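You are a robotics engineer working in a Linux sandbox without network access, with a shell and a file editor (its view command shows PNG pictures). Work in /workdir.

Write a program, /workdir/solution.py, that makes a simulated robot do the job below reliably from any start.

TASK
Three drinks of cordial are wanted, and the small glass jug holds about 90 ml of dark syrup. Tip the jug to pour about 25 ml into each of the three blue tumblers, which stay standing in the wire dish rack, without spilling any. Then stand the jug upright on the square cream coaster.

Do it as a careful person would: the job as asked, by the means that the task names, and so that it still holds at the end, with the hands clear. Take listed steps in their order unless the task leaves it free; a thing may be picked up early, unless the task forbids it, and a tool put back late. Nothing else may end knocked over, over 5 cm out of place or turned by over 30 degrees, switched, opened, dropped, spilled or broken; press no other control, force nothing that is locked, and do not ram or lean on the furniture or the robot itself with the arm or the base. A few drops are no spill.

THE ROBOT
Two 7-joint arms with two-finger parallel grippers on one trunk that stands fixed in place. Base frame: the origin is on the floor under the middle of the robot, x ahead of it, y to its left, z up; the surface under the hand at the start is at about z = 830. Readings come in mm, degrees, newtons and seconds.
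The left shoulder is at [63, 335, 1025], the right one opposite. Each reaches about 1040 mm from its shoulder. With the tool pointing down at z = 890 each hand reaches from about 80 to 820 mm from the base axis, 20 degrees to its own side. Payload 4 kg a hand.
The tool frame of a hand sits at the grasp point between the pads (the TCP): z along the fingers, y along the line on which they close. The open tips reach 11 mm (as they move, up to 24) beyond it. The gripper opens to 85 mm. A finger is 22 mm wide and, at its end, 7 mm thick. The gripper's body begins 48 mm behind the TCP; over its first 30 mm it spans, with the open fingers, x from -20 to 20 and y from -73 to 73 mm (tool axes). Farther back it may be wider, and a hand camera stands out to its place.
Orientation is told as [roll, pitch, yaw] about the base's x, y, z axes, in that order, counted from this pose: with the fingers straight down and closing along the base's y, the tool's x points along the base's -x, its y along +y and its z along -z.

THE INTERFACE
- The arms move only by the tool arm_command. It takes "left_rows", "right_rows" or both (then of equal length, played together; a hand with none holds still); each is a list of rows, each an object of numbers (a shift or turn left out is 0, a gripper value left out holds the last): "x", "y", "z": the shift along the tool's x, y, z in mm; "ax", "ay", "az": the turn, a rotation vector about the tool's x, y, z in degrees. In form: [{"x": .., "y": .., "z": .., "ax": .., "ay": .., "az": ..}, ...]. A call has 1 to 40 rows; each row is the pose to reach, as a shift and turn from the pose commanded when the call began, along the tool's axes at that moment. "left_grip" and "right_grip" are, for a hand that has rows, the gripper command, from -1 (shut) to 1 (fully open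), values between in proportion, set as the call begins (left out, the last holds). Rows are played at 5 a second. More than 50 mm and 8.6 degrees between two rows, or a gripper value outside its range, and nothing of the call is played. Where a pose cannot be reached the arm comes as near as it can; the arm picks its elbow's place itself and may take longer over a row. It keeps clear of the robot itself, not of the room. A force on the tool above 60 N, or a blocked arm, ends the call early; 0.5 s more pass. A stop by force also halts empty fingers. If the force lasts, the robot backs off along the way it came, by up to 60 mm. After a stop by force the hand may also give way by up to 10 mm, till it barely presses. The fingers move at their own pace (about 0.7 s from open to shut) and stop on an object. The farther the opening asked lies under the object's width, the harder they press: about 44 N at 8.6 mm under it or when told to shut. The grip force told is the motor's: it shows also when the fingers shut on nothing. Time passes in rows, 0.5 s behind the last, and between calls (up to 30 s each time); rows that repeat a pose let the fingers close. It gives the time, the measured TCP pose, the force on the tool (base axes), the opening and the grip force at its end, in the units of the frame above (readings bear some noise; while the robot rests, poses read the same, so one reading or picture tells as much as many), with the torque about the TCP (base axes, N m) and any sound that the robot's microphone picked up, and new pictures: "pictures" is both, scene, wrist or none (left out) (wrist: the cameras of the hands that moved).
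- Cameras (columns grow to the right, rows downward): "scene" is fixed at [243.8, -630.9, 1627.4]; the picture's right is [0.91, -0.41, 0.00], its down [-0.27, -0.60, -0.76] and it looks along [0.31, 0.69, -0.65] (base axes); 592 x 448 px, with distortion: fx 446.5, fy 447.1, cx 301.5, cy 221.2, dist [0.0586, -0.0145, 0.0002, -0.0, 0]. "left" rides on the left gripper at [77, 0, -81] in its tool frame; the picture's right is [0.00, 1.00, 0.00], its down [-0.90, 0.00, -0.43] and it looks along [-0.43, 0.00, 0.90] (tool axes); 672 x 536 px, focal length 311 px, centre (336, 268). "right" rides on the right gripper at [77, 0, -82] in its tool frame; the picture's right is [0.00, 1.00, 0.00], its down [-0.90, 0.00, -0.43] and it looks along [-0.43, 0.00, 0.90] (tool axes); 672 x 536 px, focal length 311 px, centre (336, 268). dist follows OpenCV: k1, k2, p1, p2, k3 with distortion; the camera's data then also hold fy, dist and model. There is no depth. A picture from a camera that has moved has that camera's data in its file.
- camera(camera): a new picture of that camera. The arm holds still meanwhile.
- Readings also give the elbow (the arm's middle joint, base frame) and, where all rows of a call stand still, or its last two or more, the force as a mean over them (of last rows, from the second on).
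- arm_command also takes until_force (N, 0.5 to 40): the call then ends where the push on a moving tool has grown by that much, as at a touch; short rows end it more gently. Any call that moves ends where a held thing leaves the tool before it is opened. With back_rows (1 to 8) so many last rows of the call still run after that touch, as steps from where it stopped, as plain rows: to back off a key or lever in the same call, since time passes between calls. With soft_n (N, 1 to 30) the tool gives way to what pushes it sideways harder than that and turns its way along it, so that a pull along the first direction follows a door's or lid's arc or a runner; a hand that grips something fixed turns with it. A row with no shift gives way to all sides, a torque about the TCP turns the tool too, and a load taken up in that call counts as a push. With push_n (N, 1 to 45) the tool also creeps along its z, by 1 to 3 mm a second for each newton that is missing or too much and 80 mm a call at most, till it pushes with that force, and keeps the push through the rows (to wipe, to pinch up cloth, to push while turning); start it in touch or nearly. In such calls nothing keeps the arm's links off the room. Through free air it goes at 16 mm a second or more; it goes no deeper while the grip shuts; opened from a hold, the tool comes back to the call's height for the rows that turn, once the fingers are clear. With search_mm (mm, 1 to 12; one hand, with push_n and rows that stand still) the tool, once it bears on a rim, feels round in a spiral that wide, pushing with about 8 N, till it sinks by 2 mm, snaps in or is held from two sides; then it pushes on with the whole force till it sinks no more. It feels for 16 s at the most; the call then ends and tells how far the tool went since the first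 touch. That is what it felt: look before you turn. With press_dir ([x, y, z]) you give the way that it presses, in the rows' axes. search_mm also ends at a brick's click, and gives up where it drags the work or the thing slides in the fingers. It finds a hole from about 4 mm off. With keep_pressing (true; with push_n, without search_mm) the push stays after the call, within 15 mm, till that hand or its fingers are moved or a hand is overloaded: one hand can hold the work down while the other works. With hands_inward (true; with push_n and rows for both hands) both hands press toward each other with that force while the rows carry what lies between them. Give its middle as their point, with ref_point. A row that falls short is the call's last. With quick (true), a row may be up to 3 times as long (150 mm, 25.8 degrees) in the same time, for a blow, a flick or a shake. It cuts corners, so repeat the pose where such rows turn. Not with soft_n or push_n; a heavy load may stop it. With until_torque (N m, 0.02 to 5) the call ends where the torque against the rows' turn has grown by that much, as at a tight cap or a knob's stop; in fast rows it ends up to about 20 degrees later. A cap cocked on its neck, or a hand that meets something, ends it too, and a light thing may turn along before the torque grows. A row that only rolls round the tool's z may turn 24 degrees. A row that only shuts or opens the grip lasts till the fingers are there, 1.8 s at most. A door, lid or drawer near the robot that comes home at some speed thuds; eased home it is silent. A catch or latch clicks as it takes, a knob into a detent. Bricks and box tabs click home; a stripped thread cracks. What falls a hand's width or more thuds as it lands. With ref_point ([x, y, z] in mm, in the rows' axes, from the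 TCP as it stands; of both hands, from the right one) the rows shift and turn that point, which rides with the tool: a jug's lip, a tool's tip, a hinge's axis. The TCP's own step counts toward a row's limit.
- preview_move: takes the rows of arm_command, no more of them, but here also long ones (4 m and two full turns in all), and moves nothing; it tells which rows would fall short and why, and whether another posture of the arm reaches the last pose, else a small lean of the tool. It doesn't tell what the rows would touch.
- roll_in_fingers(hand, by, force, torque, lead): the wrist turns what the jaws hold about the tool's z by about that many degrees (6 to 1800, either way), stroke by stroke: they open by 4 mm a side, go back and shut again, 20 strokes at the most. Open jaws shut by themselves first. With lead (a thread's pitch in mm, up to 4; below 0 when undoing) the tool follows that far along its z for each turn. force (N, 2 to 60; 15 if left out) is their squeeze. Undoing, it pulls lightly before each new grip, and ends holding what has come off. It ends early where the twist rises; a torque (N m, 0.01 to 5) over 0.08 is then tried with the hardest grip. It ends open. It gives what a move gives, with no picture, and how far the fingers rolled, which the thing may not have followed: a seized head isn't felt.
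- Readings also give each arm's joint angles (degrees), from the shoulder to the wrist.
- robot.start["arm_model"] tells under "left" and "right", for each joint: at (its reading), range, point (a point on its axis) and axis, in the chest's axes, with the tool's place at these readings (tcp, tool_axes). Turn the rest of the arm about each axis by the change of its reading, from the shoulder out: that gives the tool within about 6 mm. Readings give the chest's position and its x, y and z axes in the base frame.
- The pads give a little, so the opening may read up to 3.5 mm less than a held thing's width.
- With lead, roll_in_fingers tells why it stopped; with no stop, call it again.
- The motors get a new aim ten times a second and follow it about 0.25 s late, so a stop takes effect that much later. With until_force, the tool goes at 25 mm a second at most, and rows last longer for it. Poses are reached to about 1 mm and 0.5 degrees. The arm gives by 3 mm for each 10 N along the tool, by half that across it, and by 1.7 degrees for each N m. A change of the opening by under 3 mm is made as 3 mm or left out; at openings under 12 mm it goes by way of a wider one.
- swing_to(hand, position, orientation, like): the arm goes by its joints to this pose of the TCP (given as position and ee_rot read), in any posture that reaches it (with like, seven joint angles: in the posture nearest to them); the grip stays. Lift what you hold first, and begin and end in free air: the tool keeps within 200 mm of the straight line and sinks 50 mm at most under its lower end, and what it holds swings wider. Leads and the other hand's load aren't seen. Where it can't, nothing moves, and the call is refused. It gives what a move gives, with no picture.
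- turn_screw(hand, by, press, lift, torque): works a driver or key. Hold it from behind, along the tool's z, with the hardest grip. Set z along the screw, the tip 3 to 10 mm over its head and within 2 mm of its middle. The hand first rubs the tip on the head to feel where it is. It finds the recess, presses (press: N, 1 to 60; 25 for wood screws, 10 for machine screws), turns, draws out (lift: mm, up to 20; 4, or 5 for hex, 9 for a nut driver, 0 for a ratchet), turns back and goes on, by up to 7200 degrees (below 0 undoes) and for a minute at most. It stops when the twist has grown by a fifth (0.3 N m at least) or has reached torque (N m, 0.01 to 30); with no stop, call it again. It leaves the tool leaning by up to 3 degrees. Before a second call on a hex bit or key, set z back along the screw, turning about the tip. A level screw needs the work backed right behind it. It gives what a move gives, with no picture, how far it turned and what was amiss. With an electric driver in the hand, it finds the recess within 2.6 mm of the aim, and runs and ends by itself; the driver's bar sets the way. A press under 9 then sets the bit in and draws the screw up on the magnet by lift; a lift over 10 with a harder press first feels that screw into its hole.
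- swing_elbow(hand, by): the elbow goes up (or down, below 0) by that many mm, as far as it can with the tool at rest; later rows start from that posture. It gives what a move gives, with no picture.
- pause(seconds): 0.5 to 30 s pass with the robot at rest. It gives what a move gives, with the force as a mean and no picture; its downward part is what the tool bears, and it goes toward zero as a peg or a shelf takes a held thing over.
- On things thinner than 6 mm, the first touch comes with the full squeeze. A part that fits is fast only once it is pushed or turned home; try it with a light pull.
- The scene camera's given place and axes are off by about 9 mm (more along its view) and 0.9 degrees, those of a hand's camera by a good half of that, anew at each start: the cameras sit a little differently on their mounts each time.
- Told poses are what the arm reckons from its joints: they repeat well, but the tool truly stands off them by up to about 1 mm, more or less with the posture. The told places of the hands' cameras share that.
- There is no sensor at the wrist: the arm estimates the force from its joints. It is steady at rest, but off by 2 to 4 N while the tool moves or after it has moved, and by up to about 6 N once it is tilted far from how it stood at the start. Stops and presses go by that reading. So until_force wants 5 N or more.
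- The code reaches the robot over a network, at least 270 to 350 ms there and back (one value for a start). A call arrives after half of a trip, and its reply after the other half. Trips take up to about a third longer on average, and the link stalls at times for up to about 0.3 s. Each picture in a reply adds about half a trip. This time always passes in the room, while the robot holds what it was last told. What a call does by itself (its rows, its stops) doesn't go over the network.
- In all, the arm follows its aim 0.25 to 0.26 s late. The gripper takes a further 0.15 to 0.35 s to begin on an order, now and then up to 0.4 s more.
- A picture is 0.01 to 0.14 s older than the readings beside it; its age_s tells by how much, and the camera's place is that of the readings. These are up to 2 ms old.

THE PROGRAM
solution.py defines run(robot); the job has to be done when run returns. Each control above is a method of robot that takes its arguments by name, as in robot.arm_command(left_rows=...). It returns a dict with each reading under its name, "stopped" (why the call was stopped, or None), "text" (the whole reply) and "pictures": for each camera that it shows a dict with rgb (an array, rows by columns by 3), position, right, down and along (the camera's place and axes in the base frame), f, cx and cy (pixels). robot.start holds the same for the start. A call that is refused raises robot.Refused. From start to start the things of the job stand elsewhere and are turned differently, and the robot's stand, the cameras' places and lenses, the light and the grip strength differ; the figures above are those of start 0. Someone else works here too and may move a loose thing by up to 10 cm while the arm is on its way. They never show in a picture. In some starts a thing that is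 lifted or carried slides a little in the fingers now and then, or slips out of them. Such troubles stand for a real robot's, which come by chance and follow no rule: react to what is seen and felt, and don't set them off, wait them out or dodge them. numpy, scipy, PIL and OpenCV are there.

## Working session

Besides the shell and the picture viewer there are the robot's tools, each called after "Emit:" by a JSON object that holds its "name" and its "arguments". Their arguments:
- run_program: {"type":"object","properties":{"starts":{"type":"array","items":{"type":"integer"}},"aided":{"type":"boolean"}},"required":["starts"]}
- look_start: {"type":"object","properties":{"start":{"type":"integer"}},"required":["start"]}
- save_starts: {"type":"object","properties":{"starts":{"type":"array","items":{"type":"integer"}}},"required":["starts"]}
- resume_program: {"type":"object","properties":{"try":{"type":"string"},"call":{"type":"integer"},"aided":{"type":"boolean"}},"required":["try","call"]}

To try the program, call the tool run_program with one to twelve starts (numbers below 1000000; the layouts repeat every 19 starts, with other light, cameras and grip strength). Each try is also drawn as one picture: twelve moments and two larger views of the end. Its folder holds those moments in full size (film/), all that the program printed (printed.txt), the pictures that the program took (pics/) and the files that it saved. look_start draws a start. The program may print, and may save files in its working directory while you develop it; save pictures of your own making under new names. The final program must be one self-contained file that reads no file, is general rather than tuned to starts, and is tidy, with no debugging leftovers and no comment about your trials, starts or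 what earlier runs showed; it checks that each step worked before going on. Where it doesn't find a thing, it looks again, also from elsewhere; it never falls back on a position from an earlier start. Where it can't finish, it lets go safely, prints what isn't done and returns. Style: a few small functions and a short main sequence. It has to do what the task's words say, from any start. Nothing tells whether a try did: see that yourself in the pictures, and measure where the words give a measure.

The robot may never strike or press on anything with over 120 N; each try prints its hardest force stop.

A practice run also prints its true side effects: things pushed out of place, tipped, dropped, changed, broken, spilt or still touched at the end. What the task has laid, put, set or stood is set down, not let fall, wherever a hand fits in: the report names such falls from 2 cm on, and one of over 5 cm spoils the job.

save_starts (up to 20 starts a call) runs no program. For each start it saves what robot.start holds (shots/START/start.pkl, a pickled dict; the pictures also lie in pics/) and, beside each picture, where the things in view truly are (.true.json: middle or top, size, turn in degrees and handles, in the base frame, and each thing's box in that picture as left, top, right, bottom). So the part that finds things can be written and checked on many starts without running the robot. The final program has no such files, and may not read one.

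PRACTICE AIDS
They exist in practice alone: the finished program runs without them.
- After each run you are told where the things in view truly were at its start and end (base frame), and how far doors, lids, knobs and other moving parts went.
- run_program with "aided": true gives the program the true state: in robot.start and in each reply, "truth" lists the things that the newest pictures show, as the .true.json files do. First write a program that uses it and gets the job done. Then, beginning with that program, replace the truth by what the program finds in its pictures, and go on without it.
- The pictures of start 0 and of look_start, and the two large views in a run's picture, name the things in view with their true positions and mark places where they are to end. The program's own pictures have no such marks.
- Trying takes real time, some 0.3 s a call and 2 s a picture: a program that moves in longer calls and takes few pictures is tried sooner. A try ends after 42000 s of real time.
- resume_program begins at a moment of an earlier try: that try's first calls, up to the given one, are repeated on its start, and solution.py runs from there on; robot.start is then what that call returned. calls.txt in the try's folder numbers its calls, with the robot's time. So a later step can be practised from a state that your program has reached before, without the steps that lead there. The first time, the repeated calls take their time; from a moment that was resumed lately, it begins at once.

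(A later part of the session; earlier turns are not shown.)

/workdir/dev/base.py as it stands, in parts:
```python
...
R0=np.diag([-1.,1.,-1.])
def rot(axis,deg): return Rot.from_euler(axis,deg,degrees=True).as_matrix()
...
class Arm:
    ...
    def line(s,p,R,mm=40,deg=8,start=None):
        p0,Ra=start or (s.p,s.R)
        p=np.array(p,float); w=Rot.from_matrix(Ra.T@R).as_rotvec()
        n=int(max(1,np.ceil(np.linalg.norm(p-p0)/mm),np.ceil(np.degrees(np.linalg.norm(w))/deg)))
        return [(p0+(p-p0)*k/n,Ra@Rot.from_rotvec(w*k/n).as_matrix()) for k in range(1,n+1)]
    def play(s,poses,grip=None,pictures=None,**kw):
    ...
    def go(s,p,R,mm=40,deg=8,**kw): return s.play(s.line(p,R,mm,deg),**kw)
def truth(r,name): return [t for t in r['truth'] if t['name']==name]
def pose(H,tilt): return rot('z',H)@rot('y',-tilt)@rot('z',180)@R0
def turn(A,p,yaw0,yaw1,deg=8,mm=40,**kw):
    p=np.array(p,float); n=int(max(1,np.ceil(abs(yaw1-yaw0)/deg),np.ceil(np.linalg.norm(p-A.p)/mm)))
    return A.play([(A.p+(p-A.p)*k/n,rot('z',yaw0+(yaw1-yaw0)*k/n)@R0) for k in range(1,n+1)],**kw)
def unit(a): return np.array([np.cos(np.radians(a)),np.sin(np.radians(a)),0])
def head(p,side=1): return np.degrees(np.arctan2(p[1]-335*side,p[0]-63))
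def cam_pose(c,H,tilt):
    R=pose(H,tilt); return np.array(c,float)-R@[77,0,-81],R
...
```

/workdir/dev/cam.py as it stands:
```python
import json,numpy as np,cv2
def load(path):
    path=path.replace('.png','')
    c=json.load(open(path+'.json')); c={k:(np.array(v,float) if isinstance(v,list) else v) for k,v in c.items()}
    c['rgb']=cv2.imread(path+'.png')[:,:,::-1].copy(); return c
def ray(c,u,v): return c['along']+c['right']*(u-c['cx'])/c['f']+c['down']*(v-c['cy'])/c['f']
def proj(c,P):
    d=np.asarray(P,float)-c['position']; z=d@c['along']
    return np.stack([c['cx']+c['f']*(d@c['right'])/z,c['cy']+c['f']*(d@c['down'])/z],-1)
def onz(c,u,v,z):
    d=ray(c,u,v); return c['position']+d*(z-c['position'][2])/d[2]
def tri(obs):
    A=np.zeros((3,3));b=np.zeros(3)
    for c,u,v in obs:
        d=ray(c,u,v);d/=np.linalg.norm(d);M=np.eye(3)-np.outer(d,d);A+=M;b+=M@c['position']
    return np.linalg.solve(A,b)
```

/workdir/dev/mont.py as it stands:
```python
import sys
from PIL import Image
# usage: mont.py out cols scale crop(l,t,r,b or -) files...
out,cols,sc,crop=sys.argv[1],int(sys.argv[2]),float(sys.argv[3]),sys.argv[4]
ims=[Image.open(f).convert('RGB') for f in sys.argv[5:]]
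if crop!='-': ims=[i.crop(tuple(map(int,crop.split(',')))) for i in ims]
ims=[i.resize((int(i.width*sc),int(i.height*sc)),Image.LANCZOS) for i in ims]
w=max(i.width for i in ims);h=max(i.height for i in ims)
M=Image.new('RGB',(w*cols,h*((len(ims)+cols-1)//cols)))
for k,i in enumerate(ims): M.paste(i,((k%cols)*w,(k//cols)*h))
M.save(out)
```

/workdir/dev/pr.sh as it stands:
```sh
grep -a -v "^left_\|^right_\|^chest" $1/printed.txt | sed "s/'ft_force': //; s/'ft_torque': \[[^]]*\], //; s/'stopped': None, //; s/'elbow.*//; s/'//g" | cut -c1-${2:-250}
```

```bash
cd /workdir; python3 -c "
import json
for t in json.load(open('shots/0/pics/000_scene.true.json'))['things']: print(t)
" | cut -c1-330; cat dev/e5.py
cat > dev/common.py <<'EOF'
def pickdown(robot,L,depth=41,views=False):
    r=robot.start; yaw0=0
    for k in range(3):
        j=truth(r,'syrup jug')[0]; phi=j['yaw']+270; c=np.array(j['centre'])+11.5*unit(phi)
        h=head(c); yaw=180+h-np.clip((h-phi+180)%360-180,-160,160)
        r=turn(L,[c[0],c[1],945],yaw0,yaw,pictures='wrist'); yaw0=yaw
        j=truth(r,'syrup jug')[0]; c=np.array(j['centre'])+11.5*unit(phi); print('JUG',c,j['yaw'])
        if views and k==0:
            for dx,z in ((-77,935),(-40,935)):
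                r=L.play(L.line(np.array([c[0],c[1],z])+dx*L.R[:,0],L.R,mm=20)+[(np.array([c[0],c[1],z])+dx*L.R[:,0],L.R)]*2,pictures='wrist')
            j=truth(r,'syrup jug')[0]; c=np.array(j['centre'])+11.5*unit(phi); print('JUG',c,j['yaw'])
        L.go([c[0],c[1],940],L.R,mm=20)
        L.go([c[0],c[1],910-depth],L.R,mm=20)
        r=L.play([(L.p,L.R)]*7,grip=0)
        r=L.go([c[0],c[1],910-depth+15],L.R,mm=5)
        if not r['stopped']: r=L.go([c[0],c[1],1000],L.R,mm=15,pictures='wrist')
        if not r['stopped']: return yaw
        print('NOTE lost'); L.play([(L.p,L.R)]*5,grip=1); r=L.go([c[0],c[1],1000],L.R,pictures='wrist')
LIP=np.array([22.3,0,-41])
def tipped(lip,H,t):
    R=rot('z',H)@rot('y',-t)@R0
    return np.array(lip,float)-R@LIP,R
EOF
cat > dev/e7.py <<'EOF'
def run(robot):
    A=Arm(robot,'right'); L=Arm(robot,'left')
    turn(A,[420,-520,1200],0,-30)
    yaw=pickdown(robot,L,views=True)
    turn(L,[560,0,1030],yaw,0,deg=6,mm=20)
    lip=[640,-20,1060]
    L.go(*tipped(lip,-10,35),mm=15,deg=3)
    t0=35
    for t in (44,47,50,53,56,59,62,68,74,80,90,100,110):
        r=L.play([tipped(lip,-10,a) for a in np.linspace(t0,t,int(t-t0)+1)[1:]]+[tipped(lip,-10,t)]*3,pictures='wrist'); t0=t
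    L.play([(L.p,L.R)]*20)
    L.play([tipped(lip,-10,a) for a in np.linspace(110,30,20)],pictures='both')
    for k in range(40): print(' '*70)
EOF
cat dev/base.py dev/common.py dev/e7.py > solution.py
```

```text
{'name': 'syrup jug', 'centre': [380.0, -215.0, 870.0], 'size': [56.0, 79.0, 80.0], 'yaw': 119.0, 'tilt': 0, 'foot_top_z': [830.0, 910.0], 'box': [258, 348, 293, 394]}
{'name': 'plastic tumbler', 'centre': [808.0, 20.0, 913.0], 'size': [72.0, 68.0, 150.0], 'yaw': 0.0, 'tilt': 0, 'foot_top_z': [838.0, 988.0], 'box': [384, 186, 418, 232]}
{'name': 'plastic tumbler', 'centre': [808.0, -60.0, 913.0], 'size': [72.0, 68.0, 150.0], 'yaw': 0.0, 'tilt': 0, 'foot_top_z': [838.0, 988.0], 'box': [403, 206, 440, 272]}
{'name': 'plastic tumbler', 'centre': [808.0, -140.0, 913.0], 'size': [72.0, 68.0, 150.0], 'yaw': 0.0, 'tilt': 0, 'foot_top_z': [838.0, 988.0], 'box': [420, 227, 465, 289]}
{'name': 'pulp coaster', 'centre': [689.0, 324.0, 837.0], 'size': [85.0, 85.0, 2.0], 'yaw': -172.0, 'tilt': 0, 'foot_top_z': [836.0, 838.0], 'box': [283, 177, 322, 201]}
{'name': 'induction hob power button', 'centre': [405.0, 115.0, 838.0], 'handles': [[405.0, 115.0, 840.0]], 'moves': 'slides', 'axis': [0.0, 0.0, -1.0], 'now': -0.0, 'shut_open': [0.0, 2.0], 'box': [228, 261, 238, 270]}
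{'name': 'induction hob right up button', 'centre': [405.0, 205.0, 838.0], 'handles': [[405.0, 205.0, 840.0]], 'moves': 'slides', 'axis': [0.0, 0.0, -1.0], 'now': -0.0, 'shut_open': [0.0, 2.0], 'box': [218, 238, 226, 246]}
{'name': 'induction hob right down button', 'centre': [405.0, 245.0, 838.0], 'handles': [[405.0, 245.0, 840.0]], 'moves': 'slides', 'axis': [0.0, 0.0, -1.0], 'now': -0.0, 'shut_open': [0.0, 2.0], 'box': [213, 228, 222, 237]}
{'name': 'induction hob right zone button', 'centre': [405.0, 295.0, 838.0], 'handles': [[405.0, 295.0, 840.0]], 'moves': 'slides', 'axis': [0.0, 0.0, -1.0], 'now': -0.0, 'shut_open': [0.0, 2.0], 'box': [208, 217, 217, 224]}
{'name': 'dish cloth', 'centre': [554.0, -102.0, 831.0], 'corners': [[659.0, 30.0, 832.0], [445.0, 37.0, 831.0], [441.0, -230.0, 831.0], [655.0, -237.0, 831.0]], 'top_z': 832.0, 'own_corners': [[445.0, 37.0, 831.0], [441.0, -230.0, 831.0], [655.0, -237.0, 831.0], [659.0, 30.0, 832.0]], 'lies_open': 1.0, 'box': [259, 258, 401, 38
def run(robot):
    A=Arm(robot,'right'); L=Arm(robot,'left')
    T=np.array([808,20,988.])
    A.go(*cam_pose([520,-250,1120],45,60))
    L.go(L.p+[-30,12,22],L.R,mm=8)
    L.go(L.p+[-130,55,0],L.R,mm=15)
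    L.go([520,130,1050],pose(0,0),mm=15,deg=3,pictures='wrist')
    # profile of the hand and of the jug
    A.go(*cam_pose([520,-190,1190],70,95),pictures='wrist')
    L.go([520,110,1050],pose(-90,0),mm=15,deg=5)
    A.go(*cam_pose([500,-40,1075],70,85),pictures='wrist')
    A.go(*cam_pose([500,-100,1075],70,85))
    L.go([480,330,1050],pose(0,0),mm=15,deg=5)
    A.go(*cam_pose([480,-130,1080],30,65),pictures='wrist')
    A.go(*cam_pose([560,20,1080],15,65),pictures='wrist')
    A.go(*cam_pose([520,30,990],15,80),pictures='wrist')
    A.go(*cam_pose([640,40,1130],15,55),pictures='wrist')
```

Emit:
{"name": "run_program", "arguments": {"starts": [1], "aided": true}}

```text
start 1: the program ran to its end; ended at 75 s after 26 calls; force stops 0; side effects: spilled 83 ml or g; spilled 6 ml, which were soaked up; spilled 83 ml, and the words allow no drop; syrup jug is still touched; something was spilt; picture: runs/009_start1/film.png
truly, at the start (base frame, mm): syrup jug middle [297.0, -127.0, 870.0], turned -29.0 degrees; plastic tumbler middle [758.0, -30.0, 913.0], turned 0.0 degrees; plastic tumbler middle [758.0, -110.0, 913.0], turned 0.0 degrees; plastic tumbler middle [758.0, -190.0, 913.0], turned 0.0 degrees; pulp coaster middle [622.0, 201.0, 837.0], turned 109.0 degrees; induction hob right up button middle [355.0, 155.0, 838.0], slid to -0.0 (shut 0.0, open 2.0); induction hob right down button middle [355.0, 195.0, 838.0], slid to -0.0 (shut 0.0, open 2.0); induction hob power button middle [355.0, 65.0, 838.0], slid to -0.0 (shut 0.0, open 2.0); induction hob right zone button middle [355.0, 245.0, 838.0], slid to -0.0 (shut 0.0, open 2.0); dish cloth middle [504.0, -152.0, 831.0], its own corners [[395.0, -13.0, 831.0], [391.0, -280.0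, 831.0], [605.0, -287.0, 831.0], [609.0, -20.0, 832.0]], 100% lying open; skimmer middle [748.0, -220.0, 1369.0], turned -90.0 degrees; chopstick pot middle [668.0, -130.0, 903.0], turned 0.0 degrees
truly, at the end (base frame, mm): syrup jug middle [689.0, -29.0, 1043.0], turned -100.0 degrees; plastic tumbler middle [758.0, -30.0, 913.0], turned 0.0 degrees; plastic tumbler middle [758.0, -110.0, 913.0], turned 0.0 degrees; plastic tumbler middle [758.0, -190.0, 913.0], turned 0.0 degrees; pulp coaster middle [622.0, 201.0, 837.0], turned 109.0 degrees; chopstick pot middle [668.0, -130.0, 903.0], turned 0.0 degrees; dish rack middle [718.0, -150.0, 892.0], turned -90.0 degrees; steel cup middle [698.0, -270.0, 888.0], turned 0.0 degrees; dish cloth middle [504.0, -152.0, 831.0], its own corners [[395.0, -13.0, 831.0], [391.0, -280.0, 831.0], [605.0, -287.0, 831.0], [608.0, -20.0, 831.0]], 100% lying open; skimmer middle [748.0, -220.0, 1369.0], turned -90.0 degrees; induction hob power button middle [355.0, 65.0, 838.0], slid to -0.0 (shut 0.0, open 2.0); wooden spatula middle [752.0, -329.0, 1331.0], turned -90.0 degrees; pot brush middle [760.0, -120.0, 1439.0], turned -90.0 degrees; kitchen tap middle [750.0, -622.0, 986.0], turned to -0.0 degrees (shut 0.0, open 28.0); induction hob right up button middle [355.0, 155.0, 838.0], slid to -0.0 (shut 0.0, open 2.0); induction hob right down button middle [355.0, 195.0, 838.0], slid to -0.0 (shut 0.0, open 2.0)
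truly, parts that move: induction hob right up button slides from 0 (shut) to 2 (open) mm: -0 at the start, -0 to -0 on the way, -0 at the end; induction hob right down button slides from 0 (shut) to 2 (open) mm: -0 at the start, -0 to -0 on the way, -0 at the end; induction hob power button slides from 0 (shut) to 2 (open) mm: -0 at the start, -0 to -0 on the way, -0 at the end; induction hob right zone button slides from 0 (shut) to 2 (open) mm: -0 at the start, -0 to -0 on the way, -0 at the end; chopstick drawer slides from 0 (shut) to 351 (open) mm: 0 at the start, 0 to 0 on the way, 0 at the end; bowl drawer slides from 0 (shut) to 351 (open) mm: 0 at the start, 0 to 0 on the way, 0 at the end; kitchen tap turns from 0 (shut) to 28 (open) degrees: -0 at the start, -0 to -0 on the way, -0 at the end
```

```bash
cd /workdir; ls runs/009_start1/pics | grep png | tr '\n' ' '; cd runs/009_start1/pics; python3 ../../../dev/mont.py ../../../pics/a.png 5 0.8 120,120,560,536 $(ls 0*_left.png | tail -14); python3 ../../../dev/mont.py ../../../pics/b.png 3 2 190,130,490,430 002_left.png 003_left.png 004_left.png
```

```text
000_left.png 000_right.png 000_scene.png 002_left.png 004_left.png 005_left.png 012_left.png 016_left.png 018_left.png 019_left.png 020_left.png 022_left.png 023_left.png 024_left.png 026_left.png 027_left.png 029_left.png 030_left.png 032_left.png 033_left.png 037_left.png 037_scene.png Traceback (most recent call last):
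  File "/workdir/runs/009_start1/pics/../../../dev/mont.py", line 5, in <module>
    ims=[Image.open(f).convert('RGB') for f in sys.argv[5:]]
         ~~~~~~~~~~^^^
    fp = builtins.open(filename, "rb")
FileNotFoundError: [Errno 2] No such file or directory: '003_left.png'
```

View /workdir/pics/a.png

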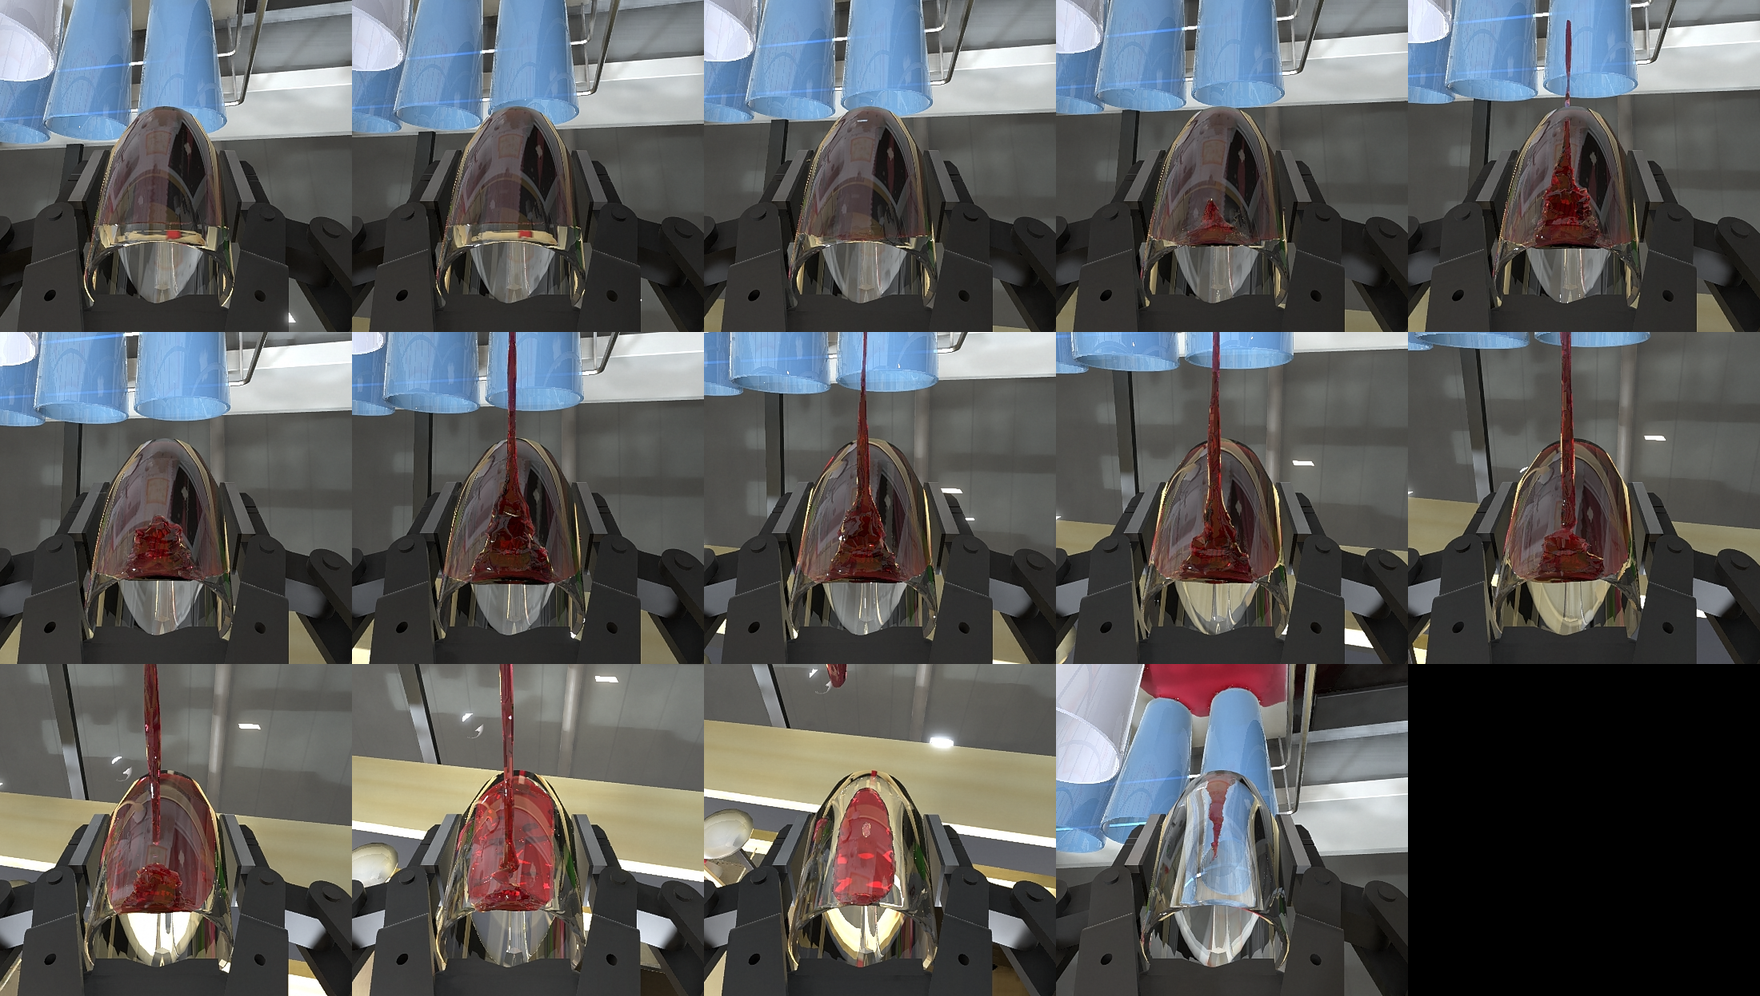

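View /workdir/runs/009_start1/film.png

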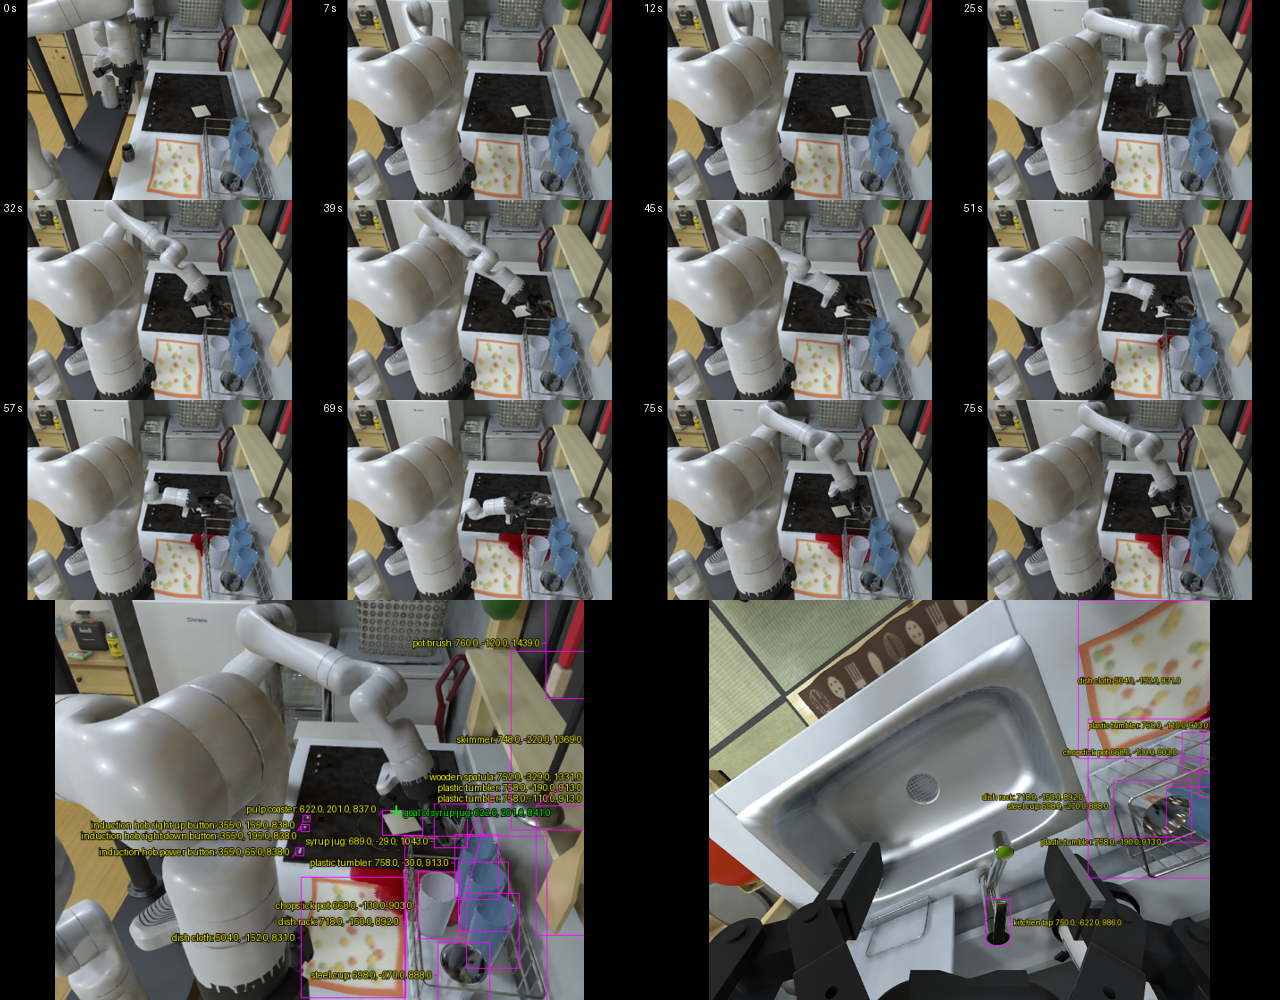

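```bash
cd /workdir; cut -c1-160 runs/009_start1/calls.txt | head -20; bash dev/pr.sh runs/009_start1 220 | grep -v '^ *$'
cat > dev/e8.py <<'EOF'
def run(robot):
    A=Arm(robot,'right'); L=Arm(robot,'left')
    lip=[540,180,1000]
    L.go([500,180,1030],L.R,mm=20)
    L.go(*tipped(lip,0,35),mm=15,deg=3)
    A.go([450,-330,1100],pose(30,0))
    A.go(*cam_pose([555,-30,1040],80,95))
    def ramp(t0,t1,step,hold=0):
        n=int(np.ceil(abs(t1-t0)/step))
        L.play([tipped(lip,0,a) for a in np.linspace(t0,t1,n+1)[1:]]+[tipped(lip,0,t1)]*hold)
        r=robot.camera(camera='right'); print('PIC',t1,r['clock'])
    def snap():
        r=robot.camera(camera='right'); print('PIC',r['clock'])
    ramp(35,46,1.5,3)
    for a,b,c in ((46,60,68),(58,73,78),(68,83,88)):
        ramp(a,b,.8); ramp(b,c,.8); snap(); snap(); ramp(c,c-10,2); snap(); snap(); snap()
    ramp(78,55,3); snap(); ramp(55,30,3); snap(); ramp(30,0,3); snap();
    for k in range(40): print(' '*70)
EOF
cat dev/base.py dev/common.py dev/e8.py > solution.py
```

```text
1 3.8 s arm_command
2 6.6 s arm_command
3 8.8 s arm_command
4 10.6 s arm_command
5 12.2 s arm_command
6 13.8 s arm_command
7 16.9 s arm_command
8 18.3 s arm_command
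9 20.7 s arm_command
10 25.1 s arm_command
11 28.6 s arm_command
12 31.8 s arm_command
13 34.0 s arm_command
14 36.3 s arm_command
15 38.5 s arm_command
16 40.7 s arm_command
17 43.0 s arm_command
18 45.2 s arm_command
19 48.0 s arm_command
20 50.7 s arm_command
right err 0.9 0.3 {clock: 3.8, position: [419.8, -519.1, 1200.1], ee_rot: [0.1, -0.2, -29.8], [2.8, -2.0, -0.7], opening: 85.3, finger_force: 0.0, joint angles: [-36.5, 14.4, -12.7, 61.8, 3.2, 103.9, 175.2], 
left err 1.0 0.5 {clock: 6.6, position: [291.6, -138.0, 944.9], ee_rot: [0.3, -0.2, 61.3], [-0.6, 1.1, -1.0], opening: 85.3, finger_force: 0.2, joint angles: [62.7, 33.8, -1.4, 78.6, 0.8, 68.0, 54.5], 
JUG [ 291.42468937 -137.05812663  870.        ] -29.0
left err 0.3 0.2 {clock: 8.8, position: [328.9, -70.0, 935.1], ee_rot: [0.2, 0.0, 61.1], [-0.1, -0.4, -0.7], mean force: [-0.01, -0.45, -0.72], opening: 85.3, finger_force: 0.1, joint angles: [54.7, 29.3, -1.8, 88.7, 0.9
left err 0.2 0.3 {clock: 10.6, position: [311.0, -102.2, 934.9], ee_rot: [0.3, -0.1, 61.1], [0.8, 0.0, 0.5], mean force: [0.75, 0.06, 0.3], opening: 85.3, finger_force: 0.0, joint angles: [58.2, 31.5, -2.3, 84.8, 1.2, 64
JUG [ 291.42468937 -137.05812663  870.        ] -29.0
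left err 0.3 0.3 {clock: 12.2, position: [291.3, -137.1, 940.3], ee_rot: [0.3, -0.1, 61.1], [2.9, 1.1, -0.3], opening: 85.3, finger_force: 0.0, joint angles: [61.9, 34.0, -2.7, 79.4, 1.6, 67.0, 54.1], 
left err 0.4 0.3 {clock: 13.8, position: [291.6, -137.0, 868.7], ee_rot: [0.3, -0.1, 61.1], [1.7, -0.1, -1.2], opening: 85.3, finger_force: 0.0, joint angles: [62.6, 38.6, -1.3, 85.4, 0.8, 56.3, 54.8], 
left err 0.3 0.2 {clock: 16.9, position: [291.7, -137.0, 869.0], ee_rot: [0.2, 0.0, 61.1], [2.0, -0.4, -0.7], mean force: [1.91, -0.27, -0.82], opening: 56.2, finger_force: 36.2, joint angles: [62.7, 38.5, -1.3, 85.6, 0.
left err 0.2 0.3 {clock: 18.3, position: [291.3, -137.1, 883.8], ee_rot: [0.3, 0.0, 61.1], [0.5, 0.4, -5.1], opening: 56.2, finger_force: 35.7, joint angles: [62.6, 37.4, -1.5, 84.4, 0.9, 58.4, 54.7], 
left err 0.2 0.3 {clock: 20.7, position: [291.6, -137.1, 1000.1], ee_rot: [0.3, 0.0, 61.1], [0.0, 0.5, -3.3], opening: 56.2, finger_force: 36.4, joint angles: [61.9, 31.2, -2.6, 72.7, 1.3, 76.3, 54.4], 
left err 0.6 0.1 {clock: 25.1, position: [559.8, -0.1, 1030.6], ee_rot: [0.0, -0.1, 0.1], [1.4, -0.7, -2.1], opening: 55.4, finger_force: 35.3, joint angles: [28.4, 43.3, -13.3, 46.2, 9.1, 91.2, 142.0], 
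left err 0.5 0.2 {clock: 28.6, position: [681.2, -27.6, 1039.5], ee_rot: [0.1, -34.9, -10.2], [-1.1, -0.7, -3.4], opening: 55.4, finger_force: 35.5, joint angles: [32.9, 36.3, -6.0, 67.0, 25.5, 47.5, 140.9], 
left err 0.2 0.3 {clock: 31.8, position: [683.7, -27.8, 1046.0], ee_rot: [0.1, -43.7, -10.1], [2.1, -0.6, -3.1], mean force: [2.1, -0.52, -3.09], opening: 55.4, finger_force: 35.6, joint angles: [38.2, 32.8, 0.8, 77.4, 3
left err 0.4 0.1 {clock: 34.0, position: [684.2, -27.6, 1048.4], ee_rot: [-0.1, -46.9, -9.9], [1.1, -0.8, -3.3], mean force: [1.01, -1.12, -3.41], opening: 55.4, finger_force: 35.6, joint angles: [41.1, 31.9, 4.7, 81.0, 
left err 0.4 0.2 {clock: 36.3, position: [684.8, -28.3, 1050.7], ee_rot: [-0.2, -50.1, -9.9], [2.0, 0.1, -3.2], mean force: [1.65, 0.24, -3.35], opening: 55.4, finger_force: 36.3, joint angles: [44.9, 31.3, 9.7, 84.3, 42
left err 0.3 0.3 {clock: 38.5, position: [685.4, -28.0, 1053.4], ee_rot: [0.3, -52.8, -10.3], [0.5, -1.0, -3.4], mean force: [0.67, -0.84, -3.41], opening: 55.4, finger_force: 35.7, joint angles: [49.0, 31.3, 15.2, 86.7,
left err 0.6 0.1 {clock: 40.7, position: [685.7, -28.6, 1055.7], ee_rot: [0.1, -56.0, -10.1], [2.6, -0.2, -3.2], mean force: [2.13, -0.2, -2.69], opening: 55.4, finger_force: 35.8, joint angles: [55.1, 31.7, 23.7, 89.9, 
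left err 0.6 0.1 {clock: 43.0, position: [686.1, -27.8, 1057.5], ee_rot: [0.1, -59.0, -10.2], [1.1, -0.6, -3.5], mean force: [1.76, -0.07, -4.01], opening: 55.4, finger_force: 35.2, joint angles: [62.6, 33.5, 34.9, 92.8,
left err 0.5 0.1 {clock: 45.2, position: [686.1, -28.2, 1060.0], ee_rot: [-0.1, -62.0, -9.8], [0.7, 0.2, -3.5], mean force: [0.61, -0.73, -2.9], opening: 55.4, finger_force: 35.7, joint angles: [71.4, 37.3, 48.8, 95.3, 6
left err 0.6 0.3 {clock: 48.0, position: [686.0, -27.9, 1064.9], ee_rot: [-0.4, -67.8, -9.6], [1.9, -2.3, -4.9], mean force: [1.94, -2.19, -4.84], opening: 55.4, finger_force: 36.1, joint angles: [82.5, 48.8, 71.2, 99.8,
left err 0.8 0.2 {clock: 50.7, position: [685.4, -27.6, 1070.7], ee_rot: [0.6, -74.0, -10.7], [1.6, -0.8, -4.3], mean force: [1.67, -0.89, -4.07], opening: 55.4, finger_force: 36.1, joint angles: [86.4, 58.9, 81.8, 103.5
left err 0.5 0.1 {clock: 53.5, position: [684.0, -27.6, 1075.1], ee_rot: [0.3, -80.0, -10.2], [1.3, 0.0, -5.1], mean force: [1.39, 0.02, -5.03], opening: 55.4, finger_force: 35.7, joint angles: [88.0, 67.8, 88.1, 106.3, 
left err 0.5 0.1 {clock: 57.1, position: [680.7, -26.7, 1082.3], ee_rot: [3.3, -90.0, -13.4], [1.9, -1.3, -3.6], mean force: [1.84, -1.32, -3.6], opening: 55.4, finger_force: 35.9, joint angles: [88.5, 81.6, 94.9, 109.5,
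left err 0.4 0.2 {clock: 60.8, position: [676.3, -26.5, 1089.0], ee_rot: [-179.6, -80.1, 169.4], [2.0, -1.3, -4.0], mean force: [2.07, -1.3, -3.9], opening: 55.4, finger_force: 36.3, joint angles: [87.8, 95.0, 100.0, 110
left err 0.6 0.3 {clock: 64.4, position: [670.4, -25.6, 1094.4], ee_rot: [179.6, -70.3, 170.4], [2.1, -1.3, -5.2], mean force: [2.14, -1.31, -5.25], opening: 55.4, finger_force: 35.5, joint angles: [86.1, 108.4, 106.2, 1
left err 0.5 0.3 {clock: 69.5, position: [670.4, -25.6, 1094.5], ee_rot: [179.6, -70.3, 170.4], [2.2, -1.3, -5.2], mean force: [2.22, -1.32, -5.21], opening: 55.4, finger_force: 35.1, joint angles: [86.1, 108.4, 106.2, 1
left err 0.6 0.3 {clock: 74.5, position: [678.9, -26.7, 1036.1], ee_rot: [-0.2, -29.9, -9.7], [2.0, -0.9, -1.1], opening: 55.4, finger_force: 35.9, joint angles: [29.7, 39.1, -11.4, 60.4, 24.5, 55.8, 143.5], 
```

Emit:
{"name": "resume_program", "arguments": {"try": "009_start1", "call": 10, "aided": true}}

```text
start 1: the program crashed; ended at 43 s after 6 calls; force stops 0; side effects: syrup jug tipped; syrup jug is still touched; dish rack is still touched; picture: runs/010_start1/film.png
truly, at the start (base frame, mm): syrup jug middle [297.0, -127.0, 870.0], turned -29.0 degrees; plastic tumbler middle [758.0, -30.0, 913.0], turned 0.0 degrees; plastic tumbler middle [758.0, -110.0, 913.0], turned 0.0 degrees; plastic tumbler middle [758.0, -190.0, 913.0], turned 0.0 degrees; pulp coaster middle [622.0, 201.0, 837.0], turned 109.0 degrees; induction hob right up button middle [355.0, 155.0, 838.0], slid to -0.0 (shut 0.0, open 2.0); induction hob right down button middle [355.0, 195.0, 838.0], slid to -0.0 (shut 0.0, open 2.0); induction hob power button middle [355.0, 65.0, 838.0], slid to -0.0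 (shut 0.0, open 2.0); induction hob right zone button middle [355.0, 245.0, 838.0], slid to -0.0 (shut 0.0, open 2.0); dish cloth middle [504.0, -152.0, 831.0], its own corners [[395.0, -13.0, 831.0], [391.0, -280.0, 831.0], [605.0, -287.0, 831.0], [609.0, -20.0, 832.0]], 100% lying open; skimmer middle [748.0, -220.0, 1369.0], turned -90.0 degrees; chopstick pot middle [668.0, -130.0, 903.0], turned 0.0 degrees
truly, at the end (base frame, mm): syrup jug middle [593.0, 180.0, 997.0], turned -90.0 degrees; plastic tumbler middle [758.0, -30.0, 913.0], turned 0.0 degrees; plastic tumbler middle [758.0, -110.0, 913.0], turned 0.0 degrees; plastic tumbler middle [758.0, -190.0, 913.0], turned 0.0 degrees; pulp coaster middle [622.0, 201.0, 837.0], turned 109.0 degrees; chopstick pot middle [668.0, -130.0, 903.0], turned 0.0 degrees; induction hob power button middle [355.0, 65.0, 838.0], slid to -0.0 (shut 0.0, open 2.0); dish cloth middle [504.0, -152.0, 831.0], its own corners [[395.0, -13.0, 831.0], [391.0, -280.0, 831.0], [605.0, -287.0, 831.0], [608.0, -20.0, 832.0]], 100% lying open; induction hob right up button middle [355.0, 155.0, 838.0], slid to -0.0 (shut 0.0, open 2.0); induction hob right down button middle [355.0, 195.0, 838.0], slid to -0.0 (shut 0.0, open 2.0); induction hob right zone button middle [355.0, 245.0, 838.0], slid to -0.0 (shut 0.0, open 2.0); dish rack middle [718.0, -150.0, 892.0], turned -90.0 degrees; chopstick drawer middle [441.0, -110.0, 710.0], slid to 0.0 (shut 0.0, open 351.0); steel cup middle [698.0, -270.0, 888.0], turned 0.0 degrees; induction hob left up button middle [355.0, 425.0, 838.0], slid to -0.0 (shut 0.0, open 2.0); induction hob left down button middle [355.0, 465.0, 838.0], slid to -0.0 (shut 0.0, open 2.0)
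truly, parts that move: induction hob right up button slides from 0 (shut) to 2 (open) mm: -0 at the start, -0 to -0 on the way, -0 at the end; induction hob right down button slides from 0 (shut) to 2 (open) mm: -0 at the start, -0 to -0 on the way, -0 at the end; induction hob power button slides from 0 (shut) to 2 (open) mm: -0 at the start, -0 to -0 on the way, -0 at the end; induction hob right zone button slides from 0 (shut) to 2 (open) mm: -0 at the start, -0 to -0 on the way, -0 at the end; chopstick drawer slides from 0 (shut) to 351 (open) mm: 0 at the start, 0 to 0 on the way, 0 at the end; bowl drawer slides from 0 (shut) to 351 (open) mm: 0 at the start, 0 to 0 on the way, 0 at the end; induction hob left up button slides from 0 (shut) to 2 (open) mm: -0 at the start, -0 to -0 on the way, -0 at the end; induction hob left down button slides from 0 (shut) to 2 (open) mm: -0 at the start, -0 to -0 on the way, -0 at the end
left err 0.6 0.1 {'stopped': None, 'clock': 27.9, 'position': [499.5, 180.2, 1029.7], 'ee_rot': [-0.1, -0.1, 0.1], 'ft_force': [1.5, -0.5, -2.6], 'ft_torque': [0.08, 0.1, -0.09], 'opening': 55.4, 'finger_force': 35.1, 'joint angles': [9.7, 23.0, -13.3, 81.3, 5.3, 76.2, 156.6], 'elbow': [220.9, 307.9, 1412.9], "left joints allow a turn about the tool's z of": [20.0, -360.0]}
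left err 0.8 0.1 {'stopped': None, 'clock': 31.2, 'position': [582.0, 180.4, 978.5], 'ee_rot': [-0.1, -35.0, 0.1], 'ft_force': [1.6, -1.3, -2.8], 'ft_torque': [0.1, 0.04, -0.02], 'opening': 55.4, 'finger_force': 35.1, 'joint angles': [23.1, 17.7, -0.2, 110.3, 35.4, 23.1, 127.4], 'elbow': [180.0, 284.9, 1425.9], "left joints allow a turn about the tool's z of": [70.0, -360.0]}
right err 1.0 0.4 {'stopped': None, 'clock': 35.2, 'position': [450.9, -330.3, 1099.6], 'ee_rot': [0.1, -0.2, -150.3], 'ft_force': [1.4, -3.3, 0.8], 'ft_torque': [0.63, 0.19, 0.21], 'opening': 85.3, 'finger_force': 0.0, 'joint angles': [-5.7, 11.0, -7.0, 84.4, 1.6, 84.8, 28.3], 'elbow': [139.0, -343.2, 1438.1], "right joints allow a turn about the tool's z of": [210.0, -150.0]}
right err 2.6 0.6 {'stopped': None, 'clock': 39.3, 'position': [572.3, 55.6, 971.7], 'ee_rot': [177.6, 85.0, 77.1], 'ft_force': [-3.3, -6.3, 2.6], 'ft_torque': [-0.29, 0.03, -0.52], 'opening': 85.3, 'finger_force': 0.1, 'joint angles': [-29.3, 96.5, -80.4, 100.3, -52.3, 15.2, 151.0], 'elbow': [420.1, -543.9, 983.0], "right joints allow a turn about the tool's z of": [340.0, -140.0]}
left err 0.6 0.4 {'stopped': None, 'clock': 42.3, 'position': [585.6, 180.1, 987.4], 'ee_rot': [0.5, -45.9, -0.5], 'ft_force': [1.6, -1.2, -3.8], 'mean force': [1.82, -1.18, -3.52], 'ft_torque': [0.15, -0.1, -0.17], 'opening': 55.4, 'finger_force': 35.7, 'joint angles': [55.9, 18.5, 37.5, 120.2, 70.2, 6.5, 88.4], 'elbow': [142.1, 220.0, 1422.9], "left joints allow a turn about the tool's z of": [100.0, -360.0]}
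Traceback (most recent call last):
  File "solution.py", line 98, in run
    ramp(35,46,1.5,3)
    ~~~~^^^^^^^^^^^^^
  File "solution.py", line 95, in ramp
    r=robot.camera(camera='right'); print('PIC',t1,r['clock'])
                                                   ~^^^^^^^^^
KeyError: 'clock'
```

```bash
cd /workdir; sed -i "s/lip=\[540,180,1000\]/lip=[560,180,1070]/; s/cam_pose(\[555,-30,1040\],80,95)/cam_pose([560,-10,1090],80,95)/; s/; print('PIC',t1,r\['clock'\])/; print('PIC',t1)/; s/; print('PIC',r\['clock'\])/; print('PIC')/" dev/e8.py; cat dev/base.py dev/common.py dev/e8.py > solution.py; cat dev/e8.py
```

```text
def run(robot):
    A=Arm(robot,'right'); L=Arm(robot,'left')
    lip=[560,180,1070]
    L.go([500,180,1030],L.R,mm=20)
    L.go(*tipped(lip,0,35),mm=15,deg=3)
    A.go([450,-330,1100],pose(30,0))
    A.go(*cam_pose([560,-10,1090],80,95))
    def ramp(t0,t1,step,hold=0):
        n=int(np.ceil(abs(t1-t0)/step))
        L.play([tipped(lip,0,a) for a in np.linspace(t0,t1,n+1)[1:]]+[tipped(lip,0,t1)]*hold)
        r=robot.camera(camera='right'); print('PIC',t1)
    def snap():
        r=robot.camera(camera='right'); print('PIC')
    ramp(35,46,1.5,3)
    for a,b,c in ((46,60,68),(58,73,78),(68,83,88)):
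        ramp(a,b,.8); ramp(b,c,.8); snap(); snap(); ramp(c,c-10,2); snap(); snap(); snap()
    ramp(78,55,3); snap(); ramp(55,30,3); snap(); ramp(30,0,3); snap();
    for k in range(40): print(' '*70)
```

Emit:
{"name": "resume_program", "arguments": {"try": "009_start1", "call": 10, "aided": true}}

```text
start 1: the program ran to its end; ended at 94 s after 48 calls; force stops 0; side effects: spilled 71 ml or g; spilled 71 ml, and the words allow no drop; syrup jug is still touched; something was spilt; picture: runs/011_start1/film.png
truly, at the start (base frame, mm): syrup jug middle [297.0, -127.0, 870.0], turned -29.0 degrees; plastic tumbler middle [758.0, -30.0, 913.0], turned 0.0 degrees; plastic tumbler middle [758.0, -110.0, 913.0], turned 0.0 degrees; plastic tumbler middle [758.0, -190.0, 913.0], turned 0.0 degrees; pulp coaster middle [622.0, 201.0, 837.0], turned 109.0 degrees; induction hob right up button middle [355.0, 155.0, 838.0], slid to -0.0 (shut 0.0, open 2.0); induction hob right down button middle [355.0, 195.0, 838.0], slid to -0.0 (shut 0.0, open 2.0); induction hob power button middle [355.0, 65.0, 838.0], slid to -0.0 (shut 0.0, open 2.0); induction hob right zone button middle [355.0, 245.0, 838.0], slid to -0.0 (shut 0.0, open 2.0); dish cloth middle [504.0, -152.0, 831.0], its own corners [[395.0, -13.0, 831.0], [391.0, -280.0, 831.0], [605.0, -287.0, 831.0], [609.0, -20.0, 832.0]], 100% lying open; skimmer middle [748.0, -220.0, 1369.0], turned -90.0 degrees; chopstick pot middle [668.0, -130.0, 903.0], turned 0.0 degrees
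truly, at the end (base frame, mm): syrup jug middle [594.0, 180.0, 1030.0], turned -90.0 degrees; plastic tumbler middle [758.0, -30.0, 913.0], turned 0.0 degrees; plastic tumbler middle [758.0, -110.0, 913.0], turned 0.0 degrees; plastic tumbler middle [758.0, -190.0, 913.0], turned 0.0 degrees; pulp coaster middle [622.0, 201.0, 837.0], turned 110.0 degrees; chopstick pot middle [668.0, -130.0, 903.0], turned 0.0 degrees; induction hob power button middle [355.0, 65.0, 838.0], slid to -0.0 (shut 0.0, open 2.0); induction hob right down button middle [355.0, 195.0, 838.0], slid to -0.0 (shut 0.0, open 2.0); induction hob right up button middle [355.0, 155.0, 838.0], slid to -0.0 (shut 0.0, open 2.0); induction hob right zone button middle [355.0, 245.0, 838.0], slid to -0.0 (shut 0.0, open 2.0); dish cloth middle [504.0, -152.0, 831.0], its own corners [[395.0, -13.0, 831.0], [391.0, -280.0, 831.0], [605.0, -287.0, 831.0], [609.0, -20.0, 832.0]], 100% lying open; dish rack middle [718.0, -150.0, 892.0], turned -90.0 degrees; induction hob left up button middle [355.0, 425.0, 838.0], slid to -0.0 (shut 0.0, open 2.0); chopstick drawer middle [441.0, -110.0, 710.0], slid to 0.0 (shut 0.0, open 351.0); steel cup middle [698.0, -270.0, 888.0], turned 0.0 degrees; induction hob left down button middle [355.0, 465.0, 838.0], slid to -0.0 (shut 0.0, open 2.0)
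truly, parts that move: induction hob right up button slides from 0 (shut) to 2 (open) mm: -0 at the start, -0 to -0 on the way, -0 at the end; induction hob right down button slides from 0 (shut) to 2 (open) mm: -0 at the start, -0 to -0 on the way, -0 at the end; induction hob power button slides from 0 (shut) to 2 (open) mm: -0 at the start, -0 to -0 on the way, -0 at the end; induction hob right zone button slides from 0 (shut) to 2 (open) mm: -0 at the start, -0 to -0 on the way, -0 at the end; chopstick drawer slides from 0 (shut) to 351 (open) mm: 0 at the start, 0 to 0 on the way, 0 at the end; induction hob left up button slides from 0 (shut) to 2 (open) mm: -0 at the start, -0 to -0 on the way, -0 at the end; induction hob left down button slides from 0 (shut) to 2 (open) mm: -0 at the start, -0 to -0 on the way, -0 at the end; kitchen tap turns from 0 (shut) to 28 (open) degrees: -0 at the start, -0 to -0 on the way, -0 at the end
```

```bash
cd /workdir; cat > dev/side.py <<'EOF'
import sys,glob; sys.path.insert(0,'dev')
from cam import *
d=sys.argv[1]; lip=np.array(eval(sys.argv[2]),float); out=[]
S=2.0
xs=np.arange(-50,90,1/S); zs=np.arange(30,-110,-1/S)
X,Z=np.meshgrid(xs,zs); P=lip+np.stack([X,0*X,Z],-1)
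for f in sorted(glob.glob(d+'/pics/*_right.png'))[1:]:
    c=load(f); uv=proj(c,P).astype(np.float32)
    im=cv2.remap(c['rgb'][:,:,::-1].copy(),uv[...,0],uv[...,1],cv2.INTER_CUBIC)
    for x in (-20,0,20,40): cv2.line(im,(int((x+50)*S),int((30+55)*S)),(int((x+50)*S),int((30+65)*S)),(0,255,0),1)
    cv2.circle(im,(int(50*S),int(30*S)),2,(0,255,0),-1)
    cv2.putText(im,f[-13:-10],(2,14),0,.5,(0,255,255),1); out.append(im)
n=int(sys.argv[3]) if len(sys.argv)>3 else 7
while len(out)%n: out.append(out[0]*0)
cv2.imwrite('pics/a.png',np.vstack([np.hstack(out[i:i+n]) for i in range(0,len(out),n)]))
EOF
python3 dev/side.py runs/011_start1 "[560,180,1070]"; cat runs/011_start1/calls.txt | tr '\n' ';'
```

```text
1 3.8 s arm_command;2 6.6 s arm_command;3 8.8 s arm_command;4 10.6 s arm_command;5 12.2 s arm_command;6 13.8 s arm_command;7 16.9 s arm_command;8 18.3 s arm_command;9 20.7 s arm_command;10 25.1 s arm_command;11 27.9 s arm_command;12 31.2 s arm_command;13 36.0 s arm_command;14 40.0 s arm_command;15 43.0 s arm_command;16 43.5 s camera;17 48.0 s arm_command;18 48.4 s camera;19 51.4 s arm_command;20 51.7 s camera;21 52.2 s camera;22 52.6 s camera;23 54.7 s arm_command;24 55.1 s camera;25 55.6 s camera;26 56.1 s camera;27 56.6 s camera;28 61.5 s arm_command;29 61.8 s camera;30 64.2 s arm_command;31 64.5 s camera;32 65.1 s camera;33 65.6 s camera;34 67.5 s arm_command;35 67.9 s camera;36 68.4 s camera;37 68.8 s camera;38 69.3 s camera;39 74.1 s arm_command;40 74.5 s camera;41 76.8 s arm_command;42 77.1 s camera;43 77.6 s camera;44 78.1 s camera;45 80.2 s arm_command;46 80.6 s camera;47 81.1 s camera;48 81.6 s camera;49 82.1 s camera;50 84.8 s arm_command;51 85.1 s camera;52 85.7 s camera;53 88.6 s arm_command;54 88.9 s camera;55 89.4 s camera;56 92.4 s arm_command;57 92.7 s camera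;58 93.3 s camera;
```

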